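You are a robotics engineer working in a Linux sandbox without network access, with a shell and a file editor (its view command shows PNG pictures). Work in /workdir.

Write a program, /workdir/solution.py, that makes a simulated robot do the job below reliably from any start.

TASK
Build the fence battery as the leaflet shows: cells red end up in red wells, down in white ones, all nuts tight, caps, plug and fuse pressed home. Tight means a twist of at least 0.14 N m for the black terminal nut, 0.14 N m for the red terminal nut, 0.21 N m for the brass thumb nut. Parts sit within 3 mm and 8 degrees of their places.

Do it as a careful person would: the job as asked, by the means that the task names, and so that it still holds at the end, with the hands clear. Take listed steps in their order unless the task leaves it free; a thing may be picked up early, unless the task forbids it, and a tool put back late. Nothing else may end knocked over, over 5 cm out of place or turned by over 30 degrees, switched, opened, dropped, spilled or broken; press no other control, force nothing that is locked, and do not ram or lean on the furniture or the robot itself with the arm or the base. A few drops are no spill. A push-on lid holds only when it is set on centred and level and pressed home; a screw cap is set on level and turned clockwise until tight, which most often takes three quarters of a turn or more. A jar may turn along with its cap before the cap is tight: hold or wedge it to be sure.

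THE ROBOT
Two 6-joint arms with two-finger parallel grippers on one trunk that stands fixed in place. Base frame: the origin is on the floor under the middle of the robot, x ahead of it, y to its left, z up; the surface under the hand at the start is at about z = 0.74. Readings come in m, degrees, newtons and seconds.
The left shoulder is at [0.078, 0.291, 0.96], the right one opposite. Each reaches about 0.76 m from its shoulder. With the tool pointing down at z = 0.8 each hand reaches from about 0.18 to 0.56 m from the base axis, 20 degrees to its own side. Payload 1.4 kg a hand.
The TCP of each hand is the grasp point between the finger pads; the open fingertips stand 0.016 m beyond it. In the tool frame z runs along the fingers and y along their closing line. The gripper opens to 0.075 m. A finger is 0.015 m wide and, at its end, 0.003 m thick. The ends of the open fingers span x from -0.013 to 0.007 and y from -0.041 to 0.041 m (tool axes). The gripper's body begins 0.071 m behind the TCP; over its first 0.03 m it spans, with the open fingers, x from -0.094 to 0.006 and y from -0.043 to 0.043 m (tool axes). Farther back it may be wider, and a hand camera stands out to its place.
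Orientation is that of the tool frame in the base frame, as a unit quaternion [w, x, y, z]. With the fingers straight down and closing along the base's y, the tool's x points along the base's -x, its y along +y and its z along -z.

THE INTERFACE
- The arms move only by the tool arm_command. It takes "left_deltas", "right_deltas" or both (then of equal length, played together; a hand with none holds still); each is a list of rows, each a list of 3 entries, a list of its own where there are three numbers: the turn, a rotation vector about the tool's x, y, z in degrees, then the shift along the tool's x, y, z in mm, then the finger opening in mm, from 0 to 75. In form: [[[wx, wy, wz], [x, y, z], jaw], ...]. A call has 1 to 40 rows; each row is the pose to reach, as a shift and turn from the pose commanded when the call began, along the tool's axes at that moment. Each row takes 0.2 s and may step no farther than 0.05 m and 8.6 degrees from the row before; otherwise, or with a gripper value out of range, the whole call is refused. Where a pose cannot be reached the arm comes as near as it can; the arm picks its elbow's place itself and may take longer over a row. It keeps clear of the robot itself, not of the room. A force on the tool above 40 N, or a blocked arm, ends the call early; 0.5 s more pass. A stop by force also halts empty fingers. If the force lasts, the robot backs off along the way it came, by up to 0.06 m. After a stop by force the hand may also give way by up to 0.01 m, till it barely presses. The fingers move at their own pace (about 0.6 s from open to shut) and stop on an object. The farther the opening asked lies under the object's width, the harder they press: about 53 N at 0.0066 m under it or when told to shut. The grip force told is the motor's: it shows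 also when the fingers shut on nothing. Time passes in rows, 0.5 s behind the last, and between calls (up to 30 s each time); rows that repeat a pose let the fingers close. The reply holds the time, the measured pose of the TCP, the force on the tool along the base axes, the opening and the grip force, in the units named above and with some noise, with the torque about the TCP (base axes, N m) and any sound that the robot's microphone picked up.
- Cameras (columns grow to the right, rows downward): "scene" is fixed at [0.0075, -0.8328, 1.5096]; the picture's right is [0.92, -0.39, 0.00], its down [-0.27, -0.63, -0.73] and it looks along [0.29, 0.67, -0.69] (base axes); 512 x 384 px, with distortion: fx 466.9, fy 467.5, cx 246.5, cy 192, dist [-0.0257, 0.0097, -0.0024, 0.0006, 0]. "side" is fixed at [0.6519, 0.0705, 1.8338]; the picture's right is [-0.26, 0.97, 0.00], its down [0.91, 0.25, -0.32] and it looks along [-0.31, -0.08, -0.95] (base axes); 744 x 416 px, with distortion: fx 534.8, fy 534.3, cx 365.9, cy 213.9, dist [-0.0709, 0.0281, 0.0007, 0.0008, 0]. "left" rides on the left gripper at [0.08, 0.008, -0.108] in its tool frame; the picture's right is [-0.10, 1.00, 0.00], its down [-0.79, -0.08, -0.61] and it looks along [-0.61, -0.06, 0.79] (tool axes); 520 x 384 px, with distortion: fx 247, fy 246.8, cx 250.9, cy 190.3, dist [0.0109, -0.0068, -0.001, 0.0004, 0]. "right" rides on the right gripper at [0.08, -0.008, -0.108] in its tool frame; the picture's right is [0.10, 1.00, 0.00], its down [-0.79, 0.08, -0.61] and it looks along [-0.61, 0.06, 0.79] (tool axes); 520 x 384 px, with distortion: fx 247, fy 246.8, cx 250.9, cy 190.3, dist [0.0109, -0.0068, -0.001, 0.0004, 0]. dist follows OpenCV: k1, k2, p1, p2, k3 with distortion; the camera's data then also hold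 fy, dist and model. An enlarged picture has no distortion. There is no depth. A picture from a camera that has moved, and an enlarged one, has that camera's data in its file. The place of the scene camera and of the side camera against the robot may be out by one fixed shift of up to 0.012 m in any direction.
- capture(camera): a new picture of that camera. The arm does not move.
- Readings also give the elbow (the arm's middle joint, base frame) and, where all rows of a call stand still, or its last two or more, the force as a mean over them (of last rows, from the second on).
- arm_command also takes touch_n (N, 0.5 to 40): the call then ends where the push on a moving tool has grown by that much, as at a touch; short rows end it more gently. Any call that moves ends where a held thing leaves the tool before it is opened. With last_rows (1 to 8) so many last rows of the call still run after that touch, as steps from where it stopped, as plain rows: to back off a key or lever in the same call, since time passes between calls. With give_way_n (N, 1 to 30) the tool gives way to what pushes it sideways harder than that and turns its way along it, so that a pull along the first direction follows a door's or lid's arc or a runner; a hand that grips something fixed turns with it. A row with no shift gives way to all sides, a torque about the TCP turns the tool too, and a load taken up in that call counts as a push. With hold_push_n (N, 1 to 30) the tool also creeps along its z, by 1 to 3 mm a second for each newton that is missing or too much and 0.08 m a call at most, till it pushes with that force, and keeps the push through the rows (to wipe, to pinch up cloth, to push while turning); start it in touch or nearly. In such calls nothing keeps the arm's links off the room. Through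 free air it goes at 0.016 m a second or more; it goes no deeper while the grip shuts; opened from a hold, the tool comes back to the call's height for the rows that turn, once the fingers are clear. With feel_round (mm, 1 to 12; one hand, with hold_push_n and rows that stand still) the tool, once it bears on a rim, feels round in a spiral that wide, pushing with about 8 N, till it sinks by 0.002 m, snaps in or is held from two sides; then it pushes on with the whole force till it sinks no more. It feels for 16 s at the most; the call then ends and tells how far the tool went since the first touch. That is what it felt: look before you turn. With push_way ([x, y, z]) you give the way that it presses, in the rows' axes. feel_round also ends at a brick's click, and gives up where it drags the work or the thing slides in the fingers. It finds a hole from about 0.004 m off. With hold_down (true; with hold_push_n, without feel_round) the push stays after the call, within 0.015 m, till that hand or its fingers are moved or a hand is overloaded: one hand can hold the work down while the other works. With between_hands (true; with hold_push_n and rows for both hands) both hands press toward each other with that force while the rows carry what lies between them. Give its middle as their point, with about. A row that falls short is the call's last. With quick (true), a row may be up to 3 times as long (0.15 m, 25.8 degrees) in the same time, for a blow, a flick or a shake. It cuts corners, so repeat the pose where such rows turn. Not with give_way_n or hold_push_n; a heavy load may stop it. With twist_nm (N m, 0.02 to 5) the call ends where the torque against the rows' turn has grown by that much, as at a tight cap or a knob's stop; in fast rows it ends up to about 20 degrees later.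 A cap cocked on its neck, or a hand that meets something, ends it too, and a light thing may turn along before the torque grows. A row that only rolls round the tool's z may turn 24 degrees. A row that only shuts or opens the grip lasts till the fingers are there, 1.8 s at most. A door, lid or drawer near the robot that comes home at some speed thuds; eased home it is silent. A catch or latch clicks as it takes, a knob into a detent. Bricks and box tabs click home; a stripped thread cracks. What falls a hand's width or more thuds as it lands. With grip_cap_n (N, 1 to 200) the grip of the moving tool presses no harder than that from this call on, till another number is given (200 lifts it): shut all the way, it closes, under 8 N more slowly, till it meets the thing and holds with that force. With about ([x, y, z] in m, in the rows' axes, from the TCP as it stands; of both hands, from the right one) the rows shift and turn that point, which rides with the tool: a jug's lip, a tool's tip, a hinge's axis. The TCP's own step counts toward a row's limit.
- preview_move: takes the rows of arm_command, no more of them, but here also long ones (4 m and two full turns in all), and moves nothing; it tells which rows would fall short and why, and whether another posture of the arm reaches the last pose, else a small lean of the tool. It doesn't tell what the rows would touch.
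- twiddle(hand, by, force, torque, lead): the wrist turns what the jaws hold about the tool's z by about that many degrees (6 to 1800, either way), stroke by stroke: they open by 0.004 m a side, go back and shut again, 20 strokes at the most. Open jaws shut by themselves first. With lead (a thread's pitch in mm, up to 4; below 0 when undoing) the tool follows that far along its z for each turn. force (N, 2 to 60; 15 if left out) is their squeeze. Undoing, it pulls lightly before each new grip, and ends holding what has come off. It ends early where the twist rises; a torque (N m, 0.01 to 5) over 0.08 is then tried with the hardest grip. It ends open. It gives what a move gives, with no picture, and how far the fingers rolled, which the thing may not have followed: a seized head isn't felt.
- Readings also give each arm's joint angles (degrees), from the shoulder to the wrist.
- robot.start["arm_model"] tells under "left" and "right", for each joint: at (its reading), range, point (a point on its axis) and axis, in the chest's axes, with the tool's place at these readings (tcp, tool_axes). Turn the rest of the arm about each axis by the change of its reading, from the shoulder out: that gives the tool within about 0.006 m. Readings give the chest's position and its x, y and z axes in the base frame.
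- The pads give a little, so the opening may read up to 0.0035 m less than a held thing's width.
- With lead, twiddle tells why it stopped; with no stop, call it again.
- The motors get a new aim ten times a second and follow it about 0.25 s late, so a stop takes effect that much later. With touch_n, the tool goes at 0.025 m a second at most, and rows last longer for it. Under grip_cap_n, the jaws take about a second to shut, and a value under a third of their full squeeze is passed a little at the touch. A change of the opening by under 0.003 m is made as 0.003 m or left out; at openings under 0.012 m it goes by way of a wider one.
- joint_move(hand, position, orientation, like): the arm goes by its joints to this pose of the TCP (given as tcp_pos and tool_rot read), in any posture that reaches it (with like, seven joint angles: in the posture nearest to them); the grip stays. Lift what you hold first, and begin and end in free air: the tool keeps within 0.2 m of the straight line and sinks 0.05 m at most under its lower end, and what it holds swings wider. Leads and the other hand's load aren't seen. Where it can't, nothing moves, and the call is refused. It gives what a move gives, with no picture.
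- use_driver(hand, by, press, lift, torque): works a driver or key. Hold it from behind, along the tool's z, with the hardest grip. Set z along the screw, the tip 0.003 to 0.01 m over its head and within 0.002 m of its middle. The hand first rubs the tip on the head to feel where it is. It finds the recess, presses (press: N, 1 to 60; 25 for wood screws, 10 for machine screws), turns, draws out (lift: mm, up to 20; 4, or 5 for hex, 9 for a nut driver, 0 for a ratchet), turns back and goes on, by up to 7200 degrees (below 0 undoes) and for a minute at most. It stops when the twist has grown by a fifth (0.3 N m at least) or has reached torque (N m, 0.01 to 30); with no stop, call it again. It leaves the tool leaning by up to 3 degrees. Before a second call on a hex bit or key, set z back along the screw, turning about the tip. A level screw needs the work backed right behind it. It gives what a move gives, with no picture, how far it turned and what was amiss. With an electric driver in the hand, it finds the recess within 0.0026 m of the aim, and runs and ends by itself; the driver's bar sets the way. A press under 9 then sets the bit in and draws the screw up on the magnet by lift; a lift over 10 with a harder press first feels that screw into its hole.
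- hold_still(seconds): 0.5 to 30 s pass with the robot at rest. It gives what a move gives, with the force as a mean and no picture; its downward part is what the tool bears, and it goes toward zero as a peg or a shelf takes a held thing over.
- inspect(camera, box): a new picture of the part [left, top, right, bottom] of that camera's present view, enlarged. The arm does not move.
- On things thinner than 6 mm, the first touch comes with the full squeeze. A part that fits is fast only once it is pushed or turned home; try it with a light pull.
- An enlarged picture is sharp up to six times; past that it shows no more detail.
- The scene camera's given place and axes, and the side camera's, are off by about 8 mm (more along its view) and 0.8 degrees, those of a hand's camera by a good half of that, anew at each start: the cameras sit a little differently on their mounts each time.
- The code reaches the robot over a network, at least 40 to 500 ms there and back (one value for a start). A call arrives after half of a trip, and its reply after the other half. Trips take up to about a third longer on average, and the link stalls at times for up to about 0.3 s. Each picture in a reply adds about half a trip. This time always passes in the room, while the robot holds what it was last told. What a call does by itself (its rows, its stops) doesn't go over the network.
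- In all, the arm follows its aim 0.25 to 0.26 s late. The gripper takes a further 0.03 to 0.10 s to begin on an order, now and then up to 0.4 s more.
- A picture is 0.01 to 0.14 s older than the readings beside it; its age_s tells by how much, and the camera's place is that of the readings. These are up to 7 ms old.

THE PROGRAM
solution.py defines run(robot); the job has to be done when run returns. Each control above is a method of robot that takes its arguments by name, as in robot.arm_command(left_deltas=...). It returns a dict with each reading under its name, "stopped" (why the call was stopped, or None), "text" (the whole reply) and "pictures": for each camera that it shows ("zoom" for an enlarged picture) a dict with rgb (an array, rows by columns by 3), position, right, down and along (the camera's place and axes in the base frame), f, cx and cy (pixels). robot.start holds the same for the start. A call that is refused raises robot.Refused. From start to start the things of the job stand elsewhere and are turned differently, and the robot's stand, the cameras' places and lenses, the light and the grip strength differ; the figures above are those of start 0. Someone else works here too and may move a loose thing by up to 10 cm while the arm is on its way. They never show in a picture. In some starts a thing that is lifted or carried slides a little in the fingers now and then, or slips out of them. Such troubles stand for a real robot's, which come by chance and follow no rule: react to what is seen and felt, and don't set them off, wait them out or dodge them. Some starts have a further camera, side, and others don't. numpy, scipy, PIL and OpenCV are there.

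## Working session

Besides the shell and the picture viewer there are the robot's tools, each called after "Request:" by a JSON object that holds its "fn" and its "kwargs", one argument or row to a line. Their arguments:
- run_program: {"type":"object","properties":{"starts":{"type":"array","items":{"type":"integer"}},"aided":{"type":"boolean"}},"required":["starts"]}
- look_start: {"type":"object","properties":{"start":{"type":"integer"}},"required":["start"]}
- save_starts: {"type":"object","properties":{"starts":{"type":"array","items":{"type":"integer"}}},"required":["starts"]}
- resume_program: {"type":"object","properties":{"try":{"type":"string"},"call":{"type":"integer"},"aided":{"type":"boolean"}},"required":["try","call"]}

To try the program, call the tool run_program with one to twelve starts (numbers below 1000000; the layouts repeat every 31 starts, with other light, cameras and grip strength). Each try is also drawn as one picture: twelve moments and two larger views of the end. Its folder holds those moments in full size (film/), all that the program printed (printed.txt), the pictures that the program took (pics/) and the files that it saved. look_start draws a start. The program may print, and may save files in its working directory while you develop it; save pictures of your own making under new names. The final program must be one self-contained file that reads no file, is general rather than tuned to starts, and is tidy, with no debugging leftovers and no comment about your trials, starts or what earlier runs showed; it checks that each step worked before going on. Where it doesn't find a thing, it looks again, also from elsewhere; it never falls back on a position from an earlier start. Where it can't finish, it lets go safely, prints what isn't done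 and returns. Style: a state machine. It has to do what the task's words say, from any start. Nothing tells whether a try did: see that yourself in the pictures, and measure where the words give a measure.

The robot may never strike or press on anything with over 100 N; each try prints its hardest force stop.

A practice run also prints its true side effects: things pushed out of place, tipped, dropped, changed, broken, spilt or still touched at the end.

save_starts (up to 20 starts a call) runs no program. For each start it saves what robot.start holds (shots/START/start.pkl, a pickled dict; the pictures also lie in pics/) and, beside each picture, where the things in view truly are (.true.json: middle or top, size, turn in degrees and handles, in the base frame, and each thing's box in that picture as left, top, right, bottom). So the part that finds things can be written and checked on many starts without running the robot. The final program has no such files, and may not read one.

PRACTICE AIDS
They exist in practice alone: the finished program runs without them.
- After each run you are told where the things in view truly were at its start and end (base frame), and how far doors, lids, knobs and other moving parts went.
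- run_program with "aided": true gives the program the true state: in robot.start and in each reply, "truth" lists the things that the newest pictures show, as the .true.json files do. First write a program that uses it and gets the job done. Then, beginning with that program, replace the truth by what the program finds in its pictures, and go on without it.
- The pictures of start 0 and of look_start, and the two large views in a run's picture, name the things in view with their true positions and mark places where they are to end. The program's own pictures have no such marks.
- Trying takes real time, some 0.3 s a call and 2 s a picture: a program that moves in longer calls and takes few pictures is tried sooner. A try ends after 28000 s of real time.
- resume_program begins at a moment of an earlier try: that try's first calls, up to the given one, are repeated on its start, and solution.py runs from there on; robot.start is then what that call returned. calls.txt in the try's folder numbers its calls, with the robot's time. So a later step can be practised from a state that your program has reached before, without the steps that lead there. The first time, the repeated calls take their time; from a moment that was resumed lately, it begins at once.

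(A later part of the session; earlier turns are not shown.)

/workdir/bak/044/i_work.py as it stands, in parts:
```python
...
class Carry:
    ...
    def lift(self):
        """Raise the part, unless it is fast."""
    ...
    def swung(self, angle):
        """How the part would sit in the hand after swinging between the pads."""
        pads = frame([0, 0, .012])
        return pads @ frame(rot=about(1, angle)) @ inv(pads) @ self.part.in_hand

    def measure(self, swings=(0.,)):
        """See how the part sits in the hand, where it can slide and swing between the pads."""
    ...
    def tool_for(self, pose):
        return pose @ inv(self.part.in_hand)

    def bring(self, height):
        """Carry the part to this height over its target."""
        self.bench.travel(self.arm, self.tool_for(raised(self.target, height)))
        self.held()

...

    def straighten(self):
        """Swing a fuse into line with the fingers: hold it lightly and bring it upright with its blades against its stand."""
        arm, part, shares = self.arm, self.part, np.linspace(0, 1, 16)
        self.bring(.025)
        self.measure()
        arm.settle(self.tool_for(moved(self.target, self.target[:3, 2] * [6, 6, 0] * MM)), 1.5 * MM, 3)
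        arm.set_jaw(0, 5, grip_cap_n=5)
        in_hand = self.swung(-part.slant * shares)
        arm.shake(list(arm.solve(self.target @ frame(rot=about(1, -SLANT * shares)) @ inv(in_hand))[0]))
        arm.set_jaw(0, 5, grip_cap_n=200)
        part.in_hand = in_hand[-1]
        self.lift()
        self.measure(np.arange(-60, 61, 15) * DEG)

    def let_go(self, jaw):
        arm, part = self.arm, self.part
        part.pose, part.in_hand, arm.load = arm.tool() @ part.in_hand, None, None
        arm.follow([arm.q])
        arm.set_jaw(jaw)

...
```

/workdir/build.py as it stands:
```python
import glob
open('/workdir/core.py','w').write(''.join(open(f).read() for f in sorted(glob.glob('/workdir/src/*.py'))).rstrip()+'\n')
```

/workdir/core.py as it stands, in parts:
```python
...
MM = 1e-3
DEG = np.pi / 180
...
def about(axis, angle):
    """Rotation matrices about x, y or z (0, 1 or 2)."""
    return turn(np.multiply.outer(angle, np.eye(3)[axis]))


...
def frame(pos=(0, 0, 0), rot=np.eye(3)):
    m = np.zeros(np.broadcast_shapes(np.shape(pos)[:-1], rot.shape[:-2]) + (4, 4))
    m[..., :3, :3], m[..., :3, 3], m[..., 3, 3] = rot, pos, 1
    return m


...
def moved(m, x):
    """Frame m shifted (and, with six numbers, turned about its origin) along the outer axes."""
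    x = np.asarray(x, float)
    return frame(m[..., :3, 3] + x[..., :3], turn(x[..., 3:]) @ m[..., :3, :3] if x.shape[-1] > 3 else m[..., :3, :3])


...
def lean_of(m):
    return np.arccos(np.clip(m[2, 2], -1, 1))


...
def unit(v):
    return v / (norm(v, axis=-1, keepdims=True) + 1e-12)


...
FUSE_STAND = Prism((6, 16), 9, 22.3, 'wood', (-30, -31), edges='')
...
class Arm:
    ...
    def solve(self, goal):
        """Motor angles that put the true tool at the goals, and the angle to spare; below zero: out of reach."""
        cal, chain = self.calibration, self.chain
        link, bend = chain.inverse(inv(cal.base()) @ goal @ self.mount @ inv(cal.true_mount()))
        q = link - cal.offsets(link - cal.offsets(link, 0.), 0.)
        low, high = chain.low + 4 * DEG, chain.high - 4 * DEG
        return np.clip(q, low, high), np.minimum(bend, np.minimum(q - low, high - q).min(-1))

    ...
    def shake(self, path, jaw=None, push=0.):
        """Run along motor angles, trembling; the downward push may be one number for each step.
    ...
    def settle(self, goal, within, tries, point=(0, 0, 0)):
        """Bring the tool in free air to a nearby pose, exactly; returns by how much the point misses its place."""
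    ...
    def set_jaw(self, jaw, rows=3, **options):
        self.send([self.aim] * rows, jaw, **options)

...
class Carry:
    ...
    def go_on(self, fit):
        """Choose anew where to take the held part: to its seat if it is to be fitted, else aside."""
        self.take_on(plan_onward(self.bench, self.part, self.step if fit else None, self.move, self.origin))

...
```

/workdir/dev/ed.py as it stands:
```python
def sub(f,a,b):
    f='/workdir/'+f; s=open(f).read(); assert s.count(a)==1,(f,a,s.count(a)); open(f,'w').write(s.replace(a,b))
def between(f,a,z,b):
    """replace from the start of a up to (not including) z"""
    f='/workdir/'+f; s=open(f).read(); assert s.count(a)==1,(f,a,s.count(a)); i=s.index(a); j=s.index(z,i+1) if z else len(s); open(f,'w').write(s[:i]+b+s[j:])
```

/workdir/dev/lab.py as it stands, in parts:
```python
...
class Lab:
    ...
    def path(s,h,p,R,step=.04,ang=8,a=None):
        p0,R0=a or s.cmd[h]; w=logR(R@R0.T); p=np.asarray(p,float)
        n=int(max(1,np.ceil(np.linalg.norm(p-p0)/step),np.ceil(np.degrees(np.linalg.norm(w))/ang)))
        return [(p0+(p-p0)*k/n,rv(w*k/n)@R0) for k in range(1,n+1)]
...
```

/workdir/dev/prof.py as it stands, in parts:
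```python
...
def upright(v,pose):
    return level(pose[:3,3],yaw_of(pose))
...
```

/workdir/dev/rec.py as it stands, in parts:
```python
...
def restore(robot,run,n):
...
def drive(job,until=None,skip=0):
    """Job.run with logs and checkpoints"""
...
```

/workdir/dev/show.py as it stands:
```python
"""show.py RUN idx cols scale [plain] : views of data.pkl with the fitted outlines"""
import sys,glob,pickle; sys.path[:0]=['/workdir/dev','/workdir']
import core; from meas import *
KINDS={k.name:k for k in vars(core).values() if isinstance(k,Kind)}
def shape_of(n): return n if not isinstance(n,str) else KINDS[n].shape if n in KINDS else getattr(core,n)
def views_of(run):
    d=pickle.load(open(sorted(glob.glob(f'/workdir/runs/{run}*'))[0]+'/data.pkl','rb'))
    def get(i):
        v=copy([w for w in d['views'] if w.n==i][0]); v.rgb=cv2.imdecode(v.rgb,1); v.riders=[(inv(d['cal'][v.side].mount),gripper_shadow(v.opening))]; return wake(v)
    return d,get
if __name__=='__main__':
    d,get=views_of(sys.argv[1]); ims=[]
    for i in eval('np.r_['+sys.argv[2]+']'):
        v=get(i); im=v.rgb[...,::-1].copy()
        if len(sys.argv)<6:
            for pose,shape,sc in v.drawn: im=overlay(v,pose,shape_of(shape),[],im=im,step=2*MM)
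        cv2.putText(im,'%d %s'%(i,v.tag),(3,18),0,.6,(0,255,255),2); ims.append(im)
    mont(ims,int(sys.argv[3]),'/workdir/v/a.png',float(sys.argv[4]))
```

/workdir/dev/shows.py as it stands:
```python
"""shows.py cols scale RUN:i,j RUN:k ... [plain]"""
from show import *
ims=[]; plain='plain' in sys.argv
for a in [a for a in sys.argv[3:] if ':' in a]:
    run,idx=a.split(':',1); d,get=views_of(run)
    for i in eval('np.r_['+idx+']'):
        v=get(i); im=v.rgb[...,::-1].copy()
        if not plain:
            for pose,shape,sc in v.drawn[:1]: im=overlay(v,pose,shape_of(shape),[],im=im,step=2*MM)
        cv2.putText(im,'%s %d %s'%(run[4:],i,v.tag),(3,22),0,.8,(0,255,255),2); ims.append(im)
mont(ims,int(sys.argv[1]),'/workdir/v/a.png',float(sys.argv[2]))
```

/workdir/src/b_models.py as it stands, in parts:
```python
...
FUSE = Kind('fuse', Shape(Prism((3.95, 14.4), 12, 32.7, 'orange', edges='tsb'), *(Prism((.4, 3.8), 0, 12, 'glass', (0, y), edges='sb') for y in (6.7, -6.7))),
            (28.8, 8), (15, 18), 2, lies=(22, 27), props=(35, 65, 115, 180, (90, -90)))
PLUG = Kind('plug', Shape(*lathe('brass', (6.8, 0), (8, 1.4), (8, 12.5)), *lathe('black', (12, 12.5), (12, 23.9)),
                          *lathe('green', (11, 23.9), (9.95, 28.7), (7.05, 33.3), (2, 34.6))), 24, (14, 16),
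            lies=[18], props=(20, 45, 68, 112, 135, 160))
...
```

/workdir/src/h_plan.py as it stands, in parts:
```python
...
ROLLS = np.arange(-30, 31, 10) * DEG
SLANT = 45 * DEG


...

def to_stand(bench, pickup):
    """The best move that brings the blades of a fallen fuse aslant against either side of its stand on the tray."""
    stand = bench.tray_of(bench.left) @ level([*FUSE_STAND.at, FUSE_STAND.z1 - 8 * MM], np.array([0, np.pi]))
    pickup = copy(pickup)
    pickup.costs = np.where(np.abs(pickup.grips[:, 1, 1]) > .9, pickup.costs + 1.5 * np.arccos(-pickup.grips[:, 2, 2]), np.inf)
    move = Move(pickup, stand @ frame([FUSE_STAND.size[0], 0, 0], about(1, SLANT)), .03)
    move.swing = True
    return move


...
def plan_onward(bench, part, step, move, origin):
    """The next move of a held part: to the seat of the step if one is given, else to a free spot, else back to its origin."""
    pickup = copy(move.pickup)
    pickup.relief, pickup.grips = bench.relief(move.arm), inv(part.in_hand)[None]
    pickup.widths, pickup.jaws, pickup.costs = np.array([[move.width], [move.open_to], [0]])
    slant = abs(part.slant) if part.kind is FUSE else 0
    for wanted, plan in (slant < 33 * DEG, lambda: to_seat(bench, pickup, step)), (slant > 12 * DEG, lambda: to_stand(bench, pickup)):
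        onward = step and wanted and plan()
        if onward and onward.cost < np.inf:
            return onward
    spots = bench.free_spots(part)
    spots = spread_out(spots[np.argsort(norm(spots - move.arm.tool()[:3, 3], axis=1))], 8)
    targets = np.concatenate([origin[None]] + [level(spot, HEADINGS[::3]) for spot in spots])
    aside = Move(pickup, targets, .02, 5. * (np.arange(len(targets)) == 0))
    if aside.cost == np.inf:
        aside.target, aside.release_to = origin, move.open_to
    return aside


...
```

View /workdir/v/c.png

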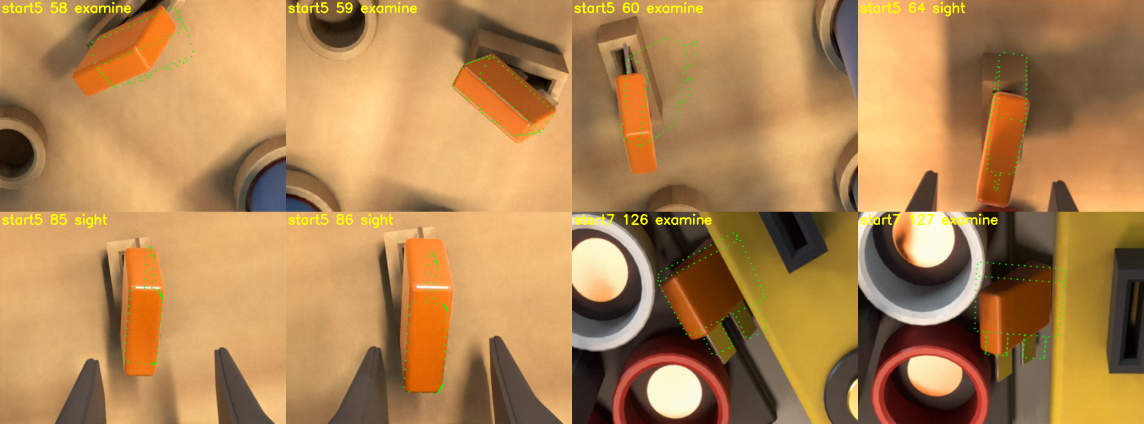

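View /workdir/v/b.png

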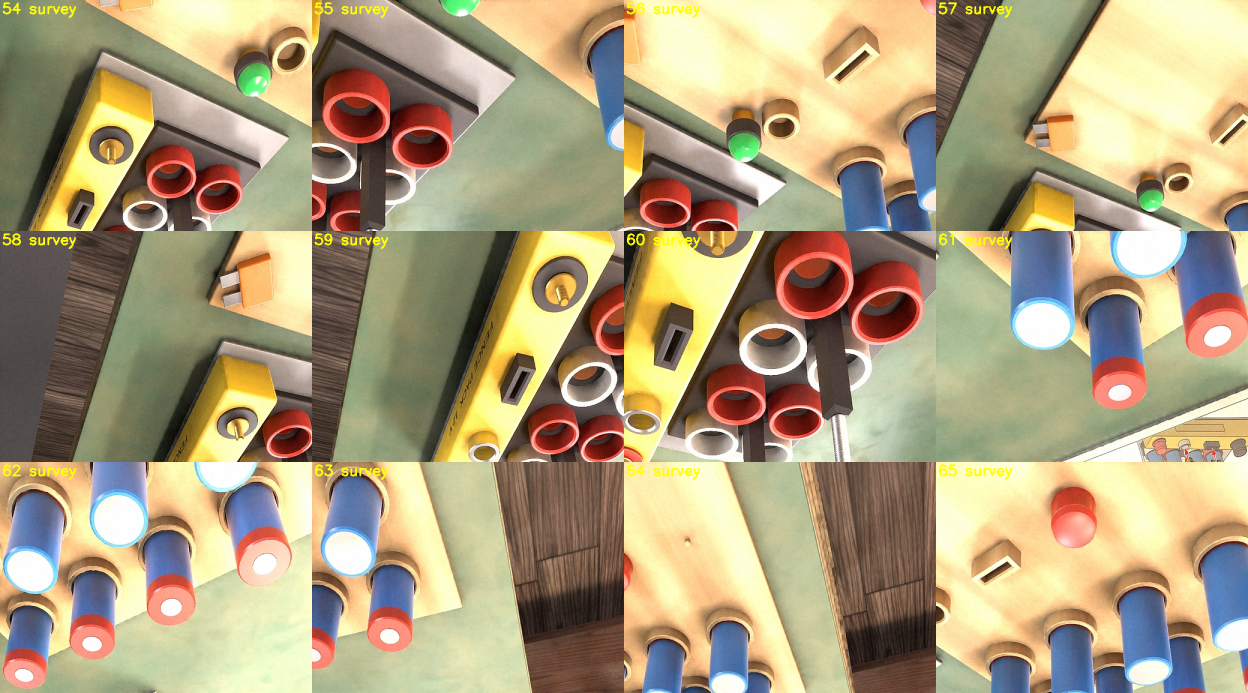

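```bash
cd /workdir; sed -n 1,203p src/c_vision.py; cat dev/t_col.py
```

```text
# ---------------------------------------------------------------- pictures

CHROMA = 2.5


def tones(rgb):
    """Colours on a scale on which hue counts for more than light and shade do."""
    logs = np.log(rgb + 35)
    return (CHROMA * logs - (CHROMA - 1) * logs.mean(-1, keepdims=True)) / 2


class View:
    """A picture without distortion and the pose of the camera that took it."""

    def __init__(self, picture):
        self.rgb, self.f = picture['rgb'], picture['f']
        self.centre = np.array([picture['cx'], picture['cy']])
        if 'dist' in picture:
            lens = np.array([[self.f, 0, picture['cx']], [0, picture['fy'], picture['cy']], [0, 0, 1]])
            plain = np.array([[self.f, 0, picture['cx']], [0, self.f, picture['cy']], [0, 0, 1]])
            self.rgb = cv2.undistort(self.rgb, lens, np.array(picture['dist'], float), None, plain)
        axes = np.c_[picture['right'], picture['down'], picture['along']]
        self.read = frame(picture['position'], Rotation.from_matrix(axes).as_matrix())
        self.pose = self.read
        self.smooth = cv2.GaussianBlur(self.rgb.astype(np.float32), (0, 0), .8)
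        self.tones, self.riders = tones(self.smooth), []

    def pixels(self, points):
        q = apply(inv(self.pose), points)
        return self.centre + self.f * q[..., :2] / np.maximum(q[..., 2:], MM)

    def rays(self, uv):
        uv = np.reshape(uv, (-1, 2))
        return unit(np.c_[(uv - self.centre) / self.f, np.ones(len(uv))] @ self.pose[:3, :3].T)

    def ground(self, uv, z):
        """The points at height z that these pixels show."""
        rays, eye = self.rays(uv), self.pose[:3, 3]
        return eye + rays * ((z - eye[2]) / np.minimum(rays[:, 2:], -.05))

    @staticmethod
    def sample(image, uv):
        uv = uv.astype(np.float32)
        return cv2.remap(image, uv[..., 0], uv[..., 1], cv2.INTER_LINEAR, borderMode=cv2.BORDER_REPLICATE)

    def inside(self, uv, rim=3):
        u, v, (rows, columns) = uv[..., 0], uv[..., 1], self.rgb.shape[:2]
        return (u > rim) & (v > rim) & (u < columns - 1 - rim) & (v < rows - 1 - rim)

    def without(self, things):
        """A copy in which nothing is known of the pixels that these things cover."""
        cover, blank = np.zeros(self.rgb.shape[:2], np.uint8), copy(self)
        for pose, shape in things:
            for piece in shape.pieces:
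                cv2.fillConvexPoly(cover, cv2.convexHull(np.int32(self.pixels(apply(pose, piece)).clip(-5000, 5000))), 1)
        blank.smooth, blank.tones = (np.where(cover[..., None], np.float32('nan'), image) for image in (self.smooth, self.tones))
        return blank

    def carried(self):
        """The shapes that ride with the camera: the fingers and what they hold."""
        return [(self.pose @ pose, shape) for pose, shape in self.riders]


class Edges:
    """Points on the outline of a thing that a view should show, with the colour step across each."""

    def __init__(self, view, pose, shape, others, step):
        eye = view.pose[:3, 3]
        parts = [part for solid in shape.solids for part in solid.outline(apply(inv(pose), eye), step)]
        points, along = (np.concatenate(x) for x in zip(*parts))
        world = apply(pose, points)
        uv = view.pixels(world)
        keep = view.inside(uv) & ((world - eye) @ view.pose[:3, 2] > .02)
        points, along, world, uv = (x[keep] for x in (points, along, world, uv))
        normal = unit(view.pixels(apply(pose, points + along * 1e-4)) - uv)[:, ::-1] * [-1, 1]
        probes = np.vstack([uv + normal * side for side in (.3, -.3, 2.5, -2.5)])
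        rays = view.rays(probes)
        own, rest = cast([(pose, shape)], eye, rays), cast(others + view.carried(), eye, rays)
        front = own[0] < rest[0] + 3 * MM
        depth, colour = np.where(front, own[0], rest[0]).reshape(4, -1), tones(np.where(front[:, None], own[1], rest[1]).reshape(4, -1, 3))
        far, change = norm(world - eye, axis=1), colour[0] - colour[1]
        keep = ((depth[:2].max(0) > far - 1.5 * MM) & (depth[:2].min(0) > far - 4 * MM)
                & (norm(change, axis=1) > np.maximum(.15, 2 * norm(colour[:2] - colour[2:], axis=2).max(0))))
        self.view, self.pose = view, pose
        glossy = np.isin(own[2], GLOSSY).reshape(4, -1)[:2].any(0)
        self.points, self.uv, self.normal, self.change, self.weight, self.glossy = (
            x[keep] for x in (points, uv, normal, unit(change), np.minimum(1, norm(change, axis=1) / .5) ** 2, glossy))

    def __len__(self):
        return len(self.points)

    def peaks(self, reach):
        """Offsets across the outline at which the picture has such a step, and how clear each is."""
        offsets = np.arange(-reach - 2, reach + 2.1, .5)
        line = self.view.sample(self.view.tones, self.uv[:, None] + self.normal[:, None] * offsets[:, None])
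        step = line[:, 4:] - line[:, :-4]
        step = np.maximum(np.einsum('pkc,pc->pk', step, self.change), .45 * norm(step, axis=2))
        a, m, b = step[:, :-2], step[:, 1:-1], step[:, 2:]
        peak = (m > a) & (m >= b) & (m > .025)
        place = offsets[3:-3] + peak * .25 * (a - b) / np.minimum(a + b - 2 * m, -1e-6)
        return place, peak * np.minimum(m / .15, 1) * np.minimum(m / (m.max(1, keepdims=True) + 1e-6) + .3, 1)

    def slopes(self):
        """Pixels across the outline for each unit of shift and turn of the thing."""
        return np.stack([((self.view.pixels(apply(self.pose @ screw(x), self.points)) - self.uv) * self.normal).sum(1)
                         for x in np.eye(6) * 1e-5], 1) / 1e-5

    def scores(self, poses, across):
        """How well the outline fits, from 0 to the number of its points, with the thing at each of these poses."""
        total = []
        for some in np.array_split(poses, len(poses) // 4000 + 1):
            uv = self.view.pixels(apply(some, self.points)).swapaxes(0, 1)
            side = self.normal[:, None] * max(across, 1.5)
            change = self.view.sample(self.view.tones, uv + side) - self.view.sample(self.view.tones, uv - side)
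            step = np.einsum('pkc,pc->pk', change, self.change)
            step[self.glossy] = np.maximum(step[self.glossy], .6 * norm(change[self.glossy], axis=2))
            total.append(self.weight @ (np.nan_to_num(np.clip(step / .2, -.4, 1), nan=.35) * self.view.inside(uv)))
        return np.concatenate(total) / self.weight.mean()


class Faces:
    """Points on the faces of a thing that a view should show, with their colours."""

    def __init__(self, view, pose, shape, others):
        eye, uv = view.pose[:3, 3], view.pixels(apply(pose, shape.corners))
        grid = np.stack(np.meshgrid(*np.linspace(uv.min(0), uv.max(0), 15)[1:-1].T), -1).reshape(-1, 2)
        rays = view.rays(grid)
        depth, _, paint = cast([(pose, shape)], eye, rays)
        solid = np.isin(paint, list(LOOKS)) & ~(askew(pose) & (paint == 'steel'))
        keep = solid & view.inside(grid) & (depth < cast(others + view.carried(), eye, rays)[0] + MM)
        self.view, self.shown = view, keep.sum() / max(1, solid.sum())
        self.points, self.paint = apply(inv(pose), eye + rays[keep] * depth[keep, None]), paint[keep]

    def likeness(self, poses, most=200):
        """The share of the points that have their colour, with the thing at each of these poses."""
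        product, total = np.ones(len(poses)), 0.
        for name in set(self.paint):
            points = self.points[self.paint == name]
            uv = self.view.pixels(apply(poses, points[::len(points) // most + 1]))
            rgb = np.moveaxis(self.view.sample(self.view.smooth, uv), -1, 0)
            share = np.where(np.isnan(rgb[0]), .5, LOOKS[name](*rgb)).mean(-1)
            product, total = product * (.03 + .97 * share) ** len(points) ** .5, total + len(points) ** .5
        return product ** (1 / total) if total else 0 * product


def search(views, guess, shape, others, reach, stride, step=2 * MM, axes=np.eye(3)):
    """The pose on a grid round a guess at which a thing's outline fits best, and how well (0 to 1).

    reach gives the extent of the grid along three axes and as a turn about the last of them."""
    edges = [e for e in (Edges(v, guess, shape, others, step) for v in views) if len(e)]
    count = sum(map(len, edges))
    if count < 8:
        return guess, 0.
    strides = [stride] * 3 + [stride / shape.radius * 1.3]
    grid = np.stack(np.meshgrid(*(np.arange(-int(r / s), int(r / s) + 1) * s for r, s in zip(reach, strides))), -1).reshape(-1, 4)
    pivot = frame(shape.middle * UP)
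    poses = moved(guess @ pivot, np.c_[grid[:, :3] @ axes.T, np.outer(grid[:, 3], axes[:, 2])]) @ inv(pivot)
    score = sum(e.scores(poses, .7 * stride * e.view.f / norm(guess[:3, 3] - e.view.pose[:3, 3])) for e in edges) / count
    best = (score - .03 * ((grid / (np.array(reach) + 1e-9)) ** 2).sum(1)).argmax()
    return poses[best], score[best]


class Fit:
    """The pose near a guess at which a thing's outline meets the edges in one or more views.

    spread holds the expected error of the guess along and about the given axes, else the thing's own;
    within is how far from the outline the edges are sought."""

    FLAW, INDEPENDENT = .25 * MM, 60

    def __init__(self, views, guess, shape, others, spread, within, step=3 * MM, axes=None):
        self.pose, self.score, self.info, self.count = guess, 0., np.zeros((6, 6)), 0
        scale = np.kron(np.eye(2), np.eye(3) if axes is None else guess[:3, :3].T @ axes) / spread
        prior, drift = scale @ scale.T, np.zeros(6)
        size = np.median([view.f / norm(apply(guess, shape.middle) - view.pose[:3, 3]) for view in views])
        first, last = max(6, within * size), max(3, 2 * self.FLAW * size)
        for reach in np.geomspace(first, last, 2 + round(np.log(first / last) / .6)).round():
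            self.edges = [e for e in (Edges(v, self.pose, shape, others, step) for v in views) if len(e)]
            self.count = sum(map(len, self.edges))
            if self.count < 8:
                self.score = 0.
                return
            place, weight = (np.concatenate(x) for x in zip(*(e.peaks(reach) for e in self.edges)))
            slopes, x = np.concatenate([e.slopes() for e in self.edges]), np.zeros(6)
            flaw = (self.FLAW * norm(slopes[:, :3], axis=1)) ** 2
            share = 1 / (1 + self.count / self.INDEPENDENT)
            for blur in np.geomspace(reach * .6, max(.6, reach * .15), 8):
                w = weight * np.exp(-.5 * ((place - (slopes @ x)[:, None]) / blur) ** 2)
                total = w.sum(1)
                self.found = total / (total + .15)
                weighted = slopes.T * self.found * share / (.3 * blur ** 2 + .1 + flaw)
                self.info = weighted @ slopes
                x = np.linalg.solve(self.info + prior, weighted @ ((w * place).sum(1) / (total + 1e-9)) - prior @ drift)
            self.pose = self.pose @ screw(x)
            drift = gap(np.eye(4), inv(guess) @ self.pose)
            self.score = float(self.found.mean())


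def plainest(fits):
    """The first of some fits, unless it is wanting and a later one is clearly better."""
    first = next(fits)
    return first if first.score > .72 else max([first, *fits], key=lambda fit: fit.score + .07 * (fit is first))
from t_hold import *
import glob
for run in sorted(glob.glob('/workdir/runs/03[68]_start*')+glob.glob('/workdir/runs/04[012]_start*')):
    run=os.path.basename(run)
    try: d,get=views_of(run)
    except Exception: continue
    F,W=[],[]
    for v in d['views']:
        for pose,n,sc in v.drawn[:1]:
            if n=='fuse' and sc>.5 and v.tag in('sight','survey','examine') and pose[2,3]<.77:
                w=get(v.n); f=Faces(w,pose,FUSE.shape,[]); uv=w.pixels(apply(pose,f.points[f.paint=='orange']))
                if len(uv)<5: continue
                F.append(w.sample(w.smooth,uv[None])[0])
                ring=w.pixels(pose[:3,3]+np.vstack([circle(r,30) for r in(.034,.04)])); W.append(w.sample(w.smooth,ring[None])[0])
    if F:
        F,W=np.vstack(F),np.vstack(W); q=lambda a,p:' '.join('%.2f'%x for x in np.quantile(a,p))
        print(run,len(F),'fuse r/g',q(F[:,0]/F[:,1],[.1,.25,.5]),'r/b',q(F[:,0]/(F[:,2]+1),[.1,.25,.5]),'| wood r/g',q(W[:,0]/W[:,1],[.5,.9]),'r/b',q(W[:,0]/(W[:,2]+1),[.5,.9]))
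```

```bash
cd /workdir; grep -n "LOOKS" -A16 src/a_geom.py | head -40; cd dev; python3 - <<'E'
from show import *
d,get=views_of('044_start10')
for i,(u,v_),(a,b) in ((57,(205,222),(260,200)),(58,(430,85),(500,70))):
    v=get(i); print(v.rgb.shape, v.smooth[v_,u], v.smooth[v_+8,u], v.smooth[b,a], v.smooth[b-30,a])
E
python3 t_col.py
```

```text
118:LOOKS = dict(
119-    blue=lambda r, g, b: (b > 1.25 * r) & (b > 1.05 * g),
120-    red=lambda r, g, b: (r > 1.4 * g) & (g < 1.25 * b + 12),
121-    orange=lambda r, g, b: (r > 1.5 * g) & (g > 1.25 * b) & (r > 2.5 * b),
122-    green=lambda r, g, b: (g > 1.6 * r) & (g > 1.15 * b),
123-    black=lambda r, g, b: (g < 125) & (np.maximum(r, g) - b < .45 * g + 14) & (b < 1.2 * r + 10),
124-    white=lambda r, g, b: (b > .68 * r) & (b > .86 * g) & (r > .94 * g) & (g > 70),
125-    brass=lambda r, g, b: ((b < .6 * g) & (r > g) & (r < 2.1 * g)) | (g > 235),
126-    copper=lambda r, g, b: ((r > 1.25 * g) & (g > 1.1 * b)) | (r > 245),
127-    steel=lambda r, g, b: (r < 1.35 * b + 10) & (b < 1.2 * r + 5),
128-    table=lambda r, g, b: (g > .93 * r) & (g > 1.05 * b))
129-
130-
131-class Prism:
132-    """An upright cylinder (size: radius), cone (top: upper radius) or box (size: two half widths), in mm.
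133-
134-    edges names the outlines that show in pictures: top, bottom, sides, hole."""
(385, 520, 3) [253.64 196.92 114.82] [253.57 195.02 111.07] [252.76 253.61 209.82] [254.3  252.62 189.2 ]
(385, 520, 3) [253.89 195.87 117.07] [253.28 191.96 112.69] [253.89 253.92 206.14] [252.7  252.45 203.59]
036_start0 139 fuse r/g 1.47 1.85 1.95 r/b 2.26 4.64 8.09 | wood r/g 1.26 1.36 r/b 1.79 2.02
036_start3 274 fuse r/g 1.74 1.98 2.23 r/b 2.83 4.76 14.97 | wood r/g 1.33 1.38 r/b 2.04 2.18
036_start5 551 fuse r/g 1.94 2.04 2.15 r/b 4.04 6.38 9.54 | wood r/g 1.36 1.45 r/b 2.09 2.28
036_start9 281 fuse r/g 1.88 2.01 2.21 r/b 3.97 5.93 12.52 | wood r/g 1.30 1.41 r/b 1.85 2.20
038_start1 112 fuse r/g 1.92 1.99 2.03 r/b 5.20 6.72 7.25 | wood r/g 1.28 1.30 r/b 1.82 1.92
038_start13 124 fuse r/g 2.02 2.20 2.23 r/b 5.97 7.87 8.84 | wood r/g 1.32 1.41 r/b 2.02 2.28
038_start15 258 fuse r/g 1.67 1.90 1.96 r/b 3.03 5.93 7.87 | wood r/g 1.23 1.95 r/b 1.73 7.43
038_start16 266 fuse r/g 1.49 1.91 2.12 r/b 2.15 4.51 11.31 | wood r/g 1.30 1.48 r/b 1.89 2.32
038_start2 260 fuse r/g 1.91 2.08 2.14 r/b 4.40 8.05 10.16 | wood r/g 1.32 2.13 r/b 1.95 10.13
038_start21 261 fuse r/g 1.66 2.22 2.32 r/b 2.35 7.47 15.22 | wood r/g 1.37 2.30 r/b 2.01 12.93
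038_start23 261 fuse r/g 1.65 1.97 2.04 r/b 2.56 5.78 7.45 | wood r/g 1.26 2.01 r/b 1.70 7.30
038_start4 271 fuse r/g 1.38 1.88 2.11 r/b 1.84 3.91 9.30 | wood r/g 1.29 1.41 r/b 1.77 1.98
038_start8 272 fuse r/g 1.47 1.81 1.94 r/b 2.10 4.23 7.05 | wood r/g 1.22 1.64 r/b 1.66 3.04
042_start12 756 fuse r/g 1.22 1.78 2.23 r/b 1.39 2.52 3.87 | wood r/g 1.30 2.29 r/b 1.91 3.91
042_start14 869 fuse r/g 1.43 1.69 1.93 r/b 1.77 3.19 5.53 | wood r/g 1.25 1.29 r/b 1.72 1.80
042_start3 715 fuse r/g 1.53 1.88 2.01 r/b 2.38 4.38 6.51 | wood r/g 1.31 1.35 r/b 2.05 2.17
042_start5 540 fuse r/g 1.64 1.86 2.08 r/b 2.83 3.75 6.31 | wood r/g 1.33 1.52 r/b 2.03 2.33
```

```bash
cd /workdir/dev; python3 - <<'E'
from ed import *
sub('src/a_geom.py','(r > 1.5 * g) & (g > 1.25 * b) & (r > 2.5 * b),','((r > 1.5 * g) & (g > 1.25 * b) & (r > 2.5 * b)) | ((r > 245) & (g > 1.58 * b) & (g < 220)),')
sub('src/b_models.py','props=(35, 65, 115, 180, (90, -90))','props=(35, 65, 115, 180, (35, -90), (60, -90), (90, -90))')
E
cd ..; python3 build.py; cd dev; cat t_lost.py; python3 t_lost.py 044_start10; python3 t_exam.py 044_start5 | head -3; cd ..; cat > solution.py <<'E'
import sys; sys.path[:0]=['/workdir/dev']
from rec import *
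def run(robot):
    drive(restore(robot,'043_start7',194),until=lambda j:not j.todo or j.todo[0].kind is PLUG,skip=3)
E
```

```text
"""t_lost.py RUN... : for each first search after a drop, locate the lost part from the recorded views; for each examine, redo it"""
from t_hold import *
import time,re
for run in sys.argv[1:]:
    d,get=views_of(run); L=open(f'/workdir/runs/{run}/log.txt').read().split('\n'); tags={v.n:v.tag for v in d['views']}; last=0
    for i,l in enumerate(L):
        m=re.match(r'  (inhand|sight|holder) (\d+)',l); last=int(m[2]) if m else last
        if l.startswith('DROP'):
            j=next((k for k in range(i,i+9) if L[k].startswith('== search')),None)
            if j is None: continue
            job=job_at(run,int(L[j].split('call')[1].split()[0])); b=job.bench; part=job.part or [p for p in b.parts if p.pose is None][0]; t=time.process_time()
            first=next(n for n in range(last+1,last+9) if tags[n]=='survey'); vs=[get(n) for n in range(first,first+7)]
            core.Bench.locate(b,vs,[part.kind],.3); new=open('/tmp/log%d.txt'%os.getpid()).read().split('\n')[-3]
            old=next(x for x in L[j:] if 'scores' in x); f=lambda s:re.sub(r' +',' ',re.sub(r'array|[()\[\]]','',s.split('scores')[1]))
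            a,c=f(old).split(),f(new).split(); diff=[x for x in range(len(a))]
            print(run[4:],first,part.kind.name[-8:],'old',*a[:2],'new',*c[:3],None if part.pose is None else ((apply(inv(b.holder),part.middle)*1000).round().astype(int).tolist(),round(lean_of(part.pose)/DEG)),'cpu %.0f'%(time.process_time()-t),flush=True)
start10 54 fuse old 0.26 0.24 new 0.82 0.20 0.14 ([-93, 182, 14], 92) cpu 4
start5 [58, 59, 60] fuse old 0.41 lean 37 new 0.62 lean 35 axis 56 [-9.  2. 13.] cpu 10
start5 [65, 66, 67] fuse old 0.32 lean 94 new 0.58 lean 36 axis 58 [-3. -5.  2.] cpu 10
start5 [75, 76, 77] fuse old 0.45 lean 88 new 0.68 lean 35 axis 53 [3. 5. 4.] cpu 9Traceback (most recent call last):
  File "/workdir/dev/t_exam.py", line 14, in <module>
    print(run[4:],[v.n for v in vs],name,'old %.2f lean %.0f'%(sc,lean_of(pose)/DEG),'new %.2f lean %.0f'%(s,lean_of(p)/DEG),'axis %.0f'%(np.arccos(min(1,p[:3,2]@pose[:3,2]))/DEG),((apply(p,kind.shape.middle)-m)*1000).round(),'cpu %.0f'%(time.process_time()-t),flush=True)
    ~~~~~^^^^^^^^^^^^^^^^^^^^^^^^^^^^^^^^^^^^^^^^^^^^^^^^^^^^^^^^^^^^^^^^^^^^^^^^^^^^^^^^^^^^^^^^^^^^^^^^^^^^^^^^^^^^^^^^^^^^^^^^^^^^^^^^^^^^^^^^^^^^^^^^^^^^^^^^^^^^^^^^^^^^^^^^^^^^^^^^^^^^^^^^^^^^^^^^^^^^^^^^^^^^^^^^^^^^^^^^^^^^^^^^^^^^^^^^^^^^^^^^^^^^^^^^^^^^^^^^^^^^^^^
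BrokenPipeError: [Errno 32] Broken pipe
Exception ignored on flushing sys.stdout:
BrokenPipeError: [Errno 32] Broken pipe
```

Request:
{"fn": "resume_program", "kwargs": {
  "try": "043_start7",
  "call": 194
}}

```text
start 7: the program ran to its end; ended at 615 s after 84 calls; force stops 0; side effects: none; picture: runs/045_start7/film.png
truly, at the start (base frame, m): cell holder middle [0.48, -0.177, 0.806], turned -88.0 degrees; lithium cell middle [0.595, 0.025, 0.784], turned -89.0 degrees; lithium cell middle [0.53, 0.024, 0.784], turned 91.0 degrees; lithium cell middle [0.594, 0.087, 0.784], turned -89.0 degrees; lithium cell middle [0.529, 0.086, 0.784], turned 91.0 degrees; lithium cell middle [0.594, 0.149, 0.784], turned -89.0 degrees; lithium cell middle [0.529, 0.148, 0.784], turned 91.0 degrees; lithium cell middle [0.593, 0.211, 0.784], turned -89.0 degrees; lithium cell middle [0.528, 0.21, 0.784], turned 91.0 degrees; copper link plate middle [0.493, -0.42, 0.757], turned -90.0 degrees; copper link plate middle [0.493, -0.54, 0.757], turned -90.0 degrees; clear terminal guard middle [0.588, -0.48, 0.769], turned -90.0 degrees; black terminal nut middle [0.402, 0.239, 0.759], turned 5.0 degrees; red terminal nut middle [0.444, 0.148, 0.759], turned -89.0 degrees; brass thumb nut middle [0.413, -0.384, 0.756], turned -90.0 degrees; white stud cap middle [0.374, -0.527, 0.758], turned -44.0 degrees
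truly, at the end (base frame, m): cell holder middle [0.48, -0.177, 0.806], turned -88.0 degrees; lithium cell middle [0.595, 0.025, 0.784], turned -89.0 degrees; lithium cell middle [0.53, 0.024, 0.784], turned 91.0 degrees; lithium cell middle [0.594, 0.087, 0.784], turned -89.0 degrees; lithium cell middle [0.529, 0.086, 0.784], turned 91.0 degrees; lithium cell middle [0.594, 0.149, 0.784], turned -89.0 degrees; lithium cell middle [0.529, 0.148, 0.784], turned 91.0 degrees; lithium cell middle [0.593, 0.211, 0.784], turned -89.0 degrees; lithium cell middle [0.528, 0.21, 0.784], turned 91.0 degrees; copper link plate middle [0.493, -0.42, 0.757], turned -90.0 degrees; copper link plate middle [0.493, -0.54, 0.757], turned -90.0 degrees; clear terminal guard middle [0.588, -0.48, 0.769], turned -90.0 degrees; black terminal nut middle [0.402, 0.239, 0.759], turned 5.0 degrees; red terminal nut middle [0.444, 0.148, 0.759], turned -89.0 degrees; brass thumb nut middle [0.413, -0.384, 0.756], turned -90.0 degrees; white stud cap middle [0.374, -0.527, 0.758], turned -44.0 degrees
Trouble: something is in the way of setting the fuse down
Not done: fuse; plug
```

```bash
cd /workdir; grep -E "SWING|inhand|plan|TROUB|  !" runs/045_start7/log.txt | sed -e 's/array//g; s/  */ /g' | cut -c1-330 | head -24; cd dev; python3 shows.py 4 .55 045_start7:0,1,2,3,4,5,6,7 plain
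```

```text
 inhand 0 0.40 0.38 n127 [ 0. 0.2 -0.2 -0.2 -0.1 -0.1] y 0.3 open 28.1 slant 53
 inhand 1 0.18 0.59 n136 [ 26.1 0. -12.1 0.1 68.3 -0.2] y 0.3 open 28.1 slant 68
 SWING [(51.2, ([-1.7, 0.9, -0.8]), ([465., 98., 792.])), (8.7, ([-1.8, 1. , -0.5]), ([465., 98., 792.])), (5.3, ([-1.9, 1.6, -0.1]), ([436., 99., 790.])), (46.5, ([ 1.3, -0.4, -0.3]), ([437., 99., 790.])), (47.0, ([-1.1, 0.1, -1.1]), ([435., 101., 813.]))]
 plan fuse left via swing cost 2.1 tilt 0 open 48 rel 42 head -2>-1 sweep 0 hold 23.0
 inhand 2 0.54 0.38 n137 [-0.1 0.1 -0.1 -0.2 -0.5 -0.1] y 0.4 open 28.1 slant 68
 inhand 3 0.18 0.59 n136 [ 25.3 -0.1 -11.4 -0.1 68.2 0.1] y 0.3 open 28.1 slant 68
 SWING [(47.1, ([ 0.8, -0.9, 0. ]), ([461., 98., 786.])), (8.3, ([ 1.2, -0.7, 0.1]), ([461., 98., 786.])), (4.7, ([ 0.5, -1.4, -0.8]), ([436., 98., 787.])), (47.4, ([ 1.6, -1. , 0.1]), ([436., 98., 787.])), (46.7, ([ 1.4, -0.7, -0.1]), ([434., 99., 814.]))]
 plan fuse left via swing cost 2.1 tilt 1 open 48 rel 42 head -2>-2 sweep 0 hold 22.4
 inhand 4 0.55 0.40 n137 [-0. 0.1 -0.1 -0.1 -0.4 -0.1] y 0.4 open 28.1 slant 68
 inhand 5 0.29 0.58 n136 [ 24.8 -0.1 -11.3 -0.1 68.7 0.1] y 0.4 open 28.1 slant 69
 SWING [(46.9, ([ 0.7, 0.1, -0.8]), ([461., 99., 783.])), (8.7, ([ 0.4, -0.1, -0.6]), ([461., 99., 783.])), (8.5, ([ 0.7, -1. , 0.1]), ([438., 98., 787.])), (47.4, ([-1.5, 0.8, -0.2]), ([437., 97., 787.])), (47.7, ([ 1. , -0.8, -1.3]), ([436., 98., 814.]))]
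 plan fuse left via swing cost 2.1 tilt 0 open 48 rel 42 head -2>-2 sweep 0 hold 22.4
 inhand 6 0.56 0.38 n139 [-0.2 0.1 0.1 0. -0.5 -0.1] y 0.4 open 28.1 slant 68
 inhand 7 0.15 0.59 n135 [ 24.5 -0.2 -10.8 -0. 68.2 0. ] y 0.3 open 28.1 slant 68
 SWING [(47.7, ([0.2, 0.3, 0.2]), ([461., 98., 786.])), (8.4, ([-0.3, 0.1, -0.2]), ([461., 98., 786.])), (8.1, ([-3.7, 1.8, -0.5]), ([435., 99., 786.])), (47.0, ([-3.4, 1.5, -0.2]), ([435., 99., 786.])), (47.9, ([-2.1, 1.3, -0.6]), ([434., 99., 813.]))]
 plan fuse left via swing cost 2.1 tilt 0 open 48 rel 42 head -2>-2 sweep 0 hold 22.2
 inhand 8 0.50 0.49 n143 [-0.1 -0.2 0. -0.3 -0.6 -0.2] y 0.1 open 28.1 slant 68
 inhand 9 0.28 0.59 n134 [ 23.9 0.2 -11.3 -0.1 68.4 0.2] y 0.3 open 28.1 slant 68
 SWING [(47.4, ([ 0.5, -0.9, 0.2]), ([461., 99., 785.])), (8.7, ([ 1.2, -0.8, -0.3]), ([461., 99., 785.])), (5.3, ([-0.7, -0.9, 0.2]), ([437., 100., 786.])), (47.1, ([ 0.3, -0. , -0. ]), ([436., 100., 786.])), (46.9, ([ 1.6, -1.7, -0.3]), ([438., 99., 816.]))]
 plan fuse left via swing cost 2.1 tilt 1 open 48 rel 42 head -2>-2 sweep 0 hold 21.3
 inhand 10 0.57 0.53 n143 [ 0.1 0.1 -0.3 -0.1 0.1 -0.1] y 0.4 open 28.1 slant 69
 inhand 11 0.29 0.52 n135 [ 23.4 -0.1 -10. -0. 65.7 0. ] y 0.3 open 28.1 slant 66
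 SWING [(46.9, ([ 1.7, -1.1, 0.4]), ([460., 98., 784.])), (8.1, ([ 1. , -0.5, -0.4]), ([460., 98., 784.])), (8.6, ([ 2.3, -0.8, 0.7]), ([439., 96., 786.])), (47.5, ([ 2.6, -1.8, 0.7]), ([439., 96., 786.])), (47.3, ([-2.4, 0.7, 0.1]), ([439., 97., 815.]))]
 plan fuse left via swing cost 2.0 tilt 1 open 48 rel 42 head -2>-2 sweep 0 hold 21.3
```

```bash
cd /workdir/dev; python3 - <<'E'
from ed import *
between('src/i_work.py','    def straighten(self):','    def let_go(self, jaw):','''    def straighten(self):
        """Swing a fuse into line with the fingers: hold it lightly, push it upright against its stand, then turn the hand upright."""
        arm, part, lean = self.arm, self.part, lean_of(self.target)
        pushed, turned = np.clip([np.arange(18) / 10, np.arange(-10, 8) / 7], 0, 1)
        self.bring(.025)
        self.measure()
        arm.settle(self.tool_for(moved(self.target, self.target[:3, 2] * [6, 6, 0] * MM)), 1.5 * MM, 3)
        arm.set_jaw(0, 5, grip_cap_n=4)
        in_hand = self.swung(-np.sign(part.slant) * (lean * pushed + (abs(part.slant) - lean) * turned))
        tools = self.target @ frame(rot=about(1, -lean * pushed)) @ inv(in_hand)
        arm.shake(list(arm.solve(moved(tools, np.outer(pushed, unit(self.target[:3, 2] * [1, 1, 0]) * -7 * MM)))[0]))
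        arm.set_jaw(0, 5, grip_cap_n=200)
        part.in_hand = in_hand[-1]
        self.lift()
        self.measure(np.arange(-60, 61, 15) * DEG)

''')
sub('src/h_plan.py','def to_stand(bench, pickup):','def to_stand(bench, pickup, slant=np.inf):')
sub('src/h_plan.py','FUSE_STAND.z1 - 8 * MM','FUSE_STAND.z0 + MM')
sub('src/h_plan.py','about(1, SLANT)), .03)','about(1, min(slant, 45 * DEG))), .03)')
sub('src/h_plan.py','lambda: to_stand(bench, pickup))','lambda: to_stand(bench, pickup, slant))')
sub('src/h_plan.py','SLANT = 45 * DEG\n','')
E
cd ..; grep -n "SLANT" src/*.py; sed -n '/    def straighten/,/def let_go/p' src/i_work.py | tail -5; python3 build.py; python3 -c "import core; print(core.FUSE_STAND.z0)"
```

```text
        part.in_hand = in_hand[-1]
        self.lift()
        self.measure(np.arange(-60, 61, 15) * DEG)

    def let_go(self, jaw):
0.009000000000000001
```

```bash
cd /workdir; cat > solution.py <<'E'
import sys; sys.path[:0]=['/workdir/dev']
from rec import *
def run(robot):
    job=restore(robot,'043_start7',194); job.carry.go_on(True)
    drive(job,until=lambda j:not j.todo or j.todo[0].kind is PLUG,skip=3)
E
```

```text
(no output)
```

Request:
{"fn": "resume_program", "kwargs": {
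  "try": "043_start7",
  "call": 194
}}

```text
start 7: the program ran to its end; ended at 615 s after 85 calls; force stops 0; side effects: none; picture: runs/046_start7/film.png
truly, at the start (base frame, m): cell holder middle [0.48, -0.177, 0.806], turned -88.0 degrees; lithium cell middle [0.595, 0.025, 0.784], turned -89.0 degrees; lithium cell middle [0.53, 0.024, 0.784], turned 91.0 degrees; lithium cell middle [0.594, 0.087, 0.784], turned -89.0 degrees; lithium cell middle [0.529, 0.086, 0.784], turned 91.0 degrees; lithium cell middle [0.594, 0.149, 0.784], turned -89.0 degrees; lithium cell middle [0.529, 0.148, 0.784], turned 91.0 degrees; lithium cell middle [0.593, 0.211, 0.784], turned -89.0 degrees; lithium cell middle [0.528, 0.21, 0.784], turned 91.0 degrees; copper link plate middle [0.493, -0.42, 0.757], turned -90.0 degrees; copper link plate middle [0.493, -0.54, 0.757], turned -90.0 degrees; clear terminal guard middle [0.588, -0.48, 0.769], turned -90.0 degrees; black terminal nut middle [0.402, 0.239, 0.759], turned 5.0 degrees; red terminal nut middle [0.444, 0.148, 0.759], turned -89.0 degrees; brass thumb nut middle [0.413, -0.384, 0.756], turned -90.0 degrees; white stud cap middle [0.374, -0.527, 0.758], turned -44.0 degrees
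truly, at the end (base frame, m): cell holder middle [0.48, -0.177, 0.806], turned -88.0 degrees; lithium cell middle [0.595, 0.025, 0.784], turned -89.0 degrees; lithium cell middle [0.53, 0.024, 0.784], turned 91.0 degrees; lithium cell middle [0.595, 0.087, 0.784], turned -89.0 degrees; lithium cell middle [0.53, 0.086, 0.784], turned 91.0 degrees; lithium cell middle [0.594, 0.149, 0.784], turned -89.0 degrees; lithium cell middle [0.529, 0.148, 0.784], turned 91.0 degrees; lithium cell middle [0.593, 0.211, 0.784], turned -89.0 degrees; lithium cell middle [0.528, 0.21, 0.784], turned 91.0 degrees; copper link plate middle [0.493, -0.42, 0.757], turned -90.0 degrees; copper link plate middle [0.493, -0.54, 0.757], turned -90.0 degrees; clear terminal guard middle [0.588, -0.48, 0.769], turned -90.0 degrees; red terminal nut middle [0.444, 0.148, 0.759], turned -89.0 degrees; brass thumb nut middle [0.413, -0.384, 0.756], turned -90.0 degrees; white stud cap middle [0.374, -0.527, 0.758], turned -44.0 degrees; brass thumb nut middle [0.423, -0.464, 0.756], turned 31.0 degrees
Trouble: the fuse is not where it was seen
Trouble: something is in the way of setting the fuse down
Not done: fuse; plug
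```

```bash
cd /workdir; grep -E "SWING|inhand|plan|TROUB|  !|AIM|RESTING" runs/046_start7/log.txt | sed -e 's/array//g; s/  */ /g' | cut -c1-300 | head -30
```

```text
 plan fuse left via swing cost 1.7 tilt 25 open 48 rel 42 head 57>-1 sweep 0 hold 23.4
 inhand 0 0.45 0.34 n122 [ 0. -0.3 -0.1 -0.4 0.1 -0.4] y -0.2 open 28.1 slant 53
 inhand 1 0.34 0.51 n89 [-3. 0.1 4.6 0. -9.1 1.8] y -0.2 open 27.7 slant -9
 SWING [(51.4, ([-1.8, -0.3, 3.6]), ([462., 100., 793.])), (6.2, ([-2. , 0.9, 1.9]), ([462., 100., 793.])), (5.7, ([ 0.1, -0.5, 0. ]), ([436., 100., 787.])), (47.1, ([ 0.2, -0.1, 0. ]), ([436., 100., 787.])), (47.2, ([ 2.7, -1.3, -0.6]), ([434., 100., 812.]))]
 plan fuse left via cost 0.3 tilt 1 open 48 rel 42 head -2>-30 sweep 0 hold 27.4
 inhand 2 0.41 0.28 n110 [-0.3 0.5 0. 0. -0.3 -0.1] y 0.3 open 27.7 slant -9
 plan fuse right final cost 0.5 tilt 15 open 28 rel 22 head 60>91 sweep 0 hold 16.8
TROUBLE the fuse is not where it was seen
 plan fuse left via swing cost 2.5 tilt 23 open 48 rel 42 head -30>-1 sweep 0 hold 22.5
 inhand 19 0.51 0.51 n152 [ 0.5 -0.3 -0.3 0.5 0.2 0.1] y -0.3 open 28.1 slant 69
 inhand 20 0.48 0.39 n140 [ 0.2 -0.1 -0.5 -0.1 -0.1 -0.1] y -0.3 open 28.1 slant 68
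 inhand 21 0.48 0.53 n90 [ 3.1 0.5 -3.3 0. 4. -0. ] y 0.2 open 28.1 slant 4
 SWING [(51.6, ([0. , 0.8, 0.9]), ([461., 98., 778.])), (5.8, ([-0. , -0.1, -0.1]), ([461., 98., 778.])), (5.9, ([-0.7, 0.8, 0.8]), ([447., 97., 788.])), (47.2, ([0. , 0.2, 0.9]), ([447., 97., 788.])), (46.7, ([-0.6, -0.1, -0.7]), ([445., 99., 812.]))]
 plan fuse left via cost 0.3 tilt 1 open 48 rel 42 head -0>-30 sweep 0 hold 16.3
 inhand 22 0.48 0.44 n86 [ 0.8 0.1 -1. 0. 0.6 0.2] y 0.3 open 28.1 slant 5
TROUBLE something is in the way of setting the fuse down
 plan fuse left via cost 0.3 tilt 5 open 48 rel 43 head -29>-89 sweep 0 hold 15.3
 inhand 23 0.45 0.40 n110 [ 0.1 0.1 -0.4 0. -0. -0.3] y 0.5 open 28.1 slant 5
```

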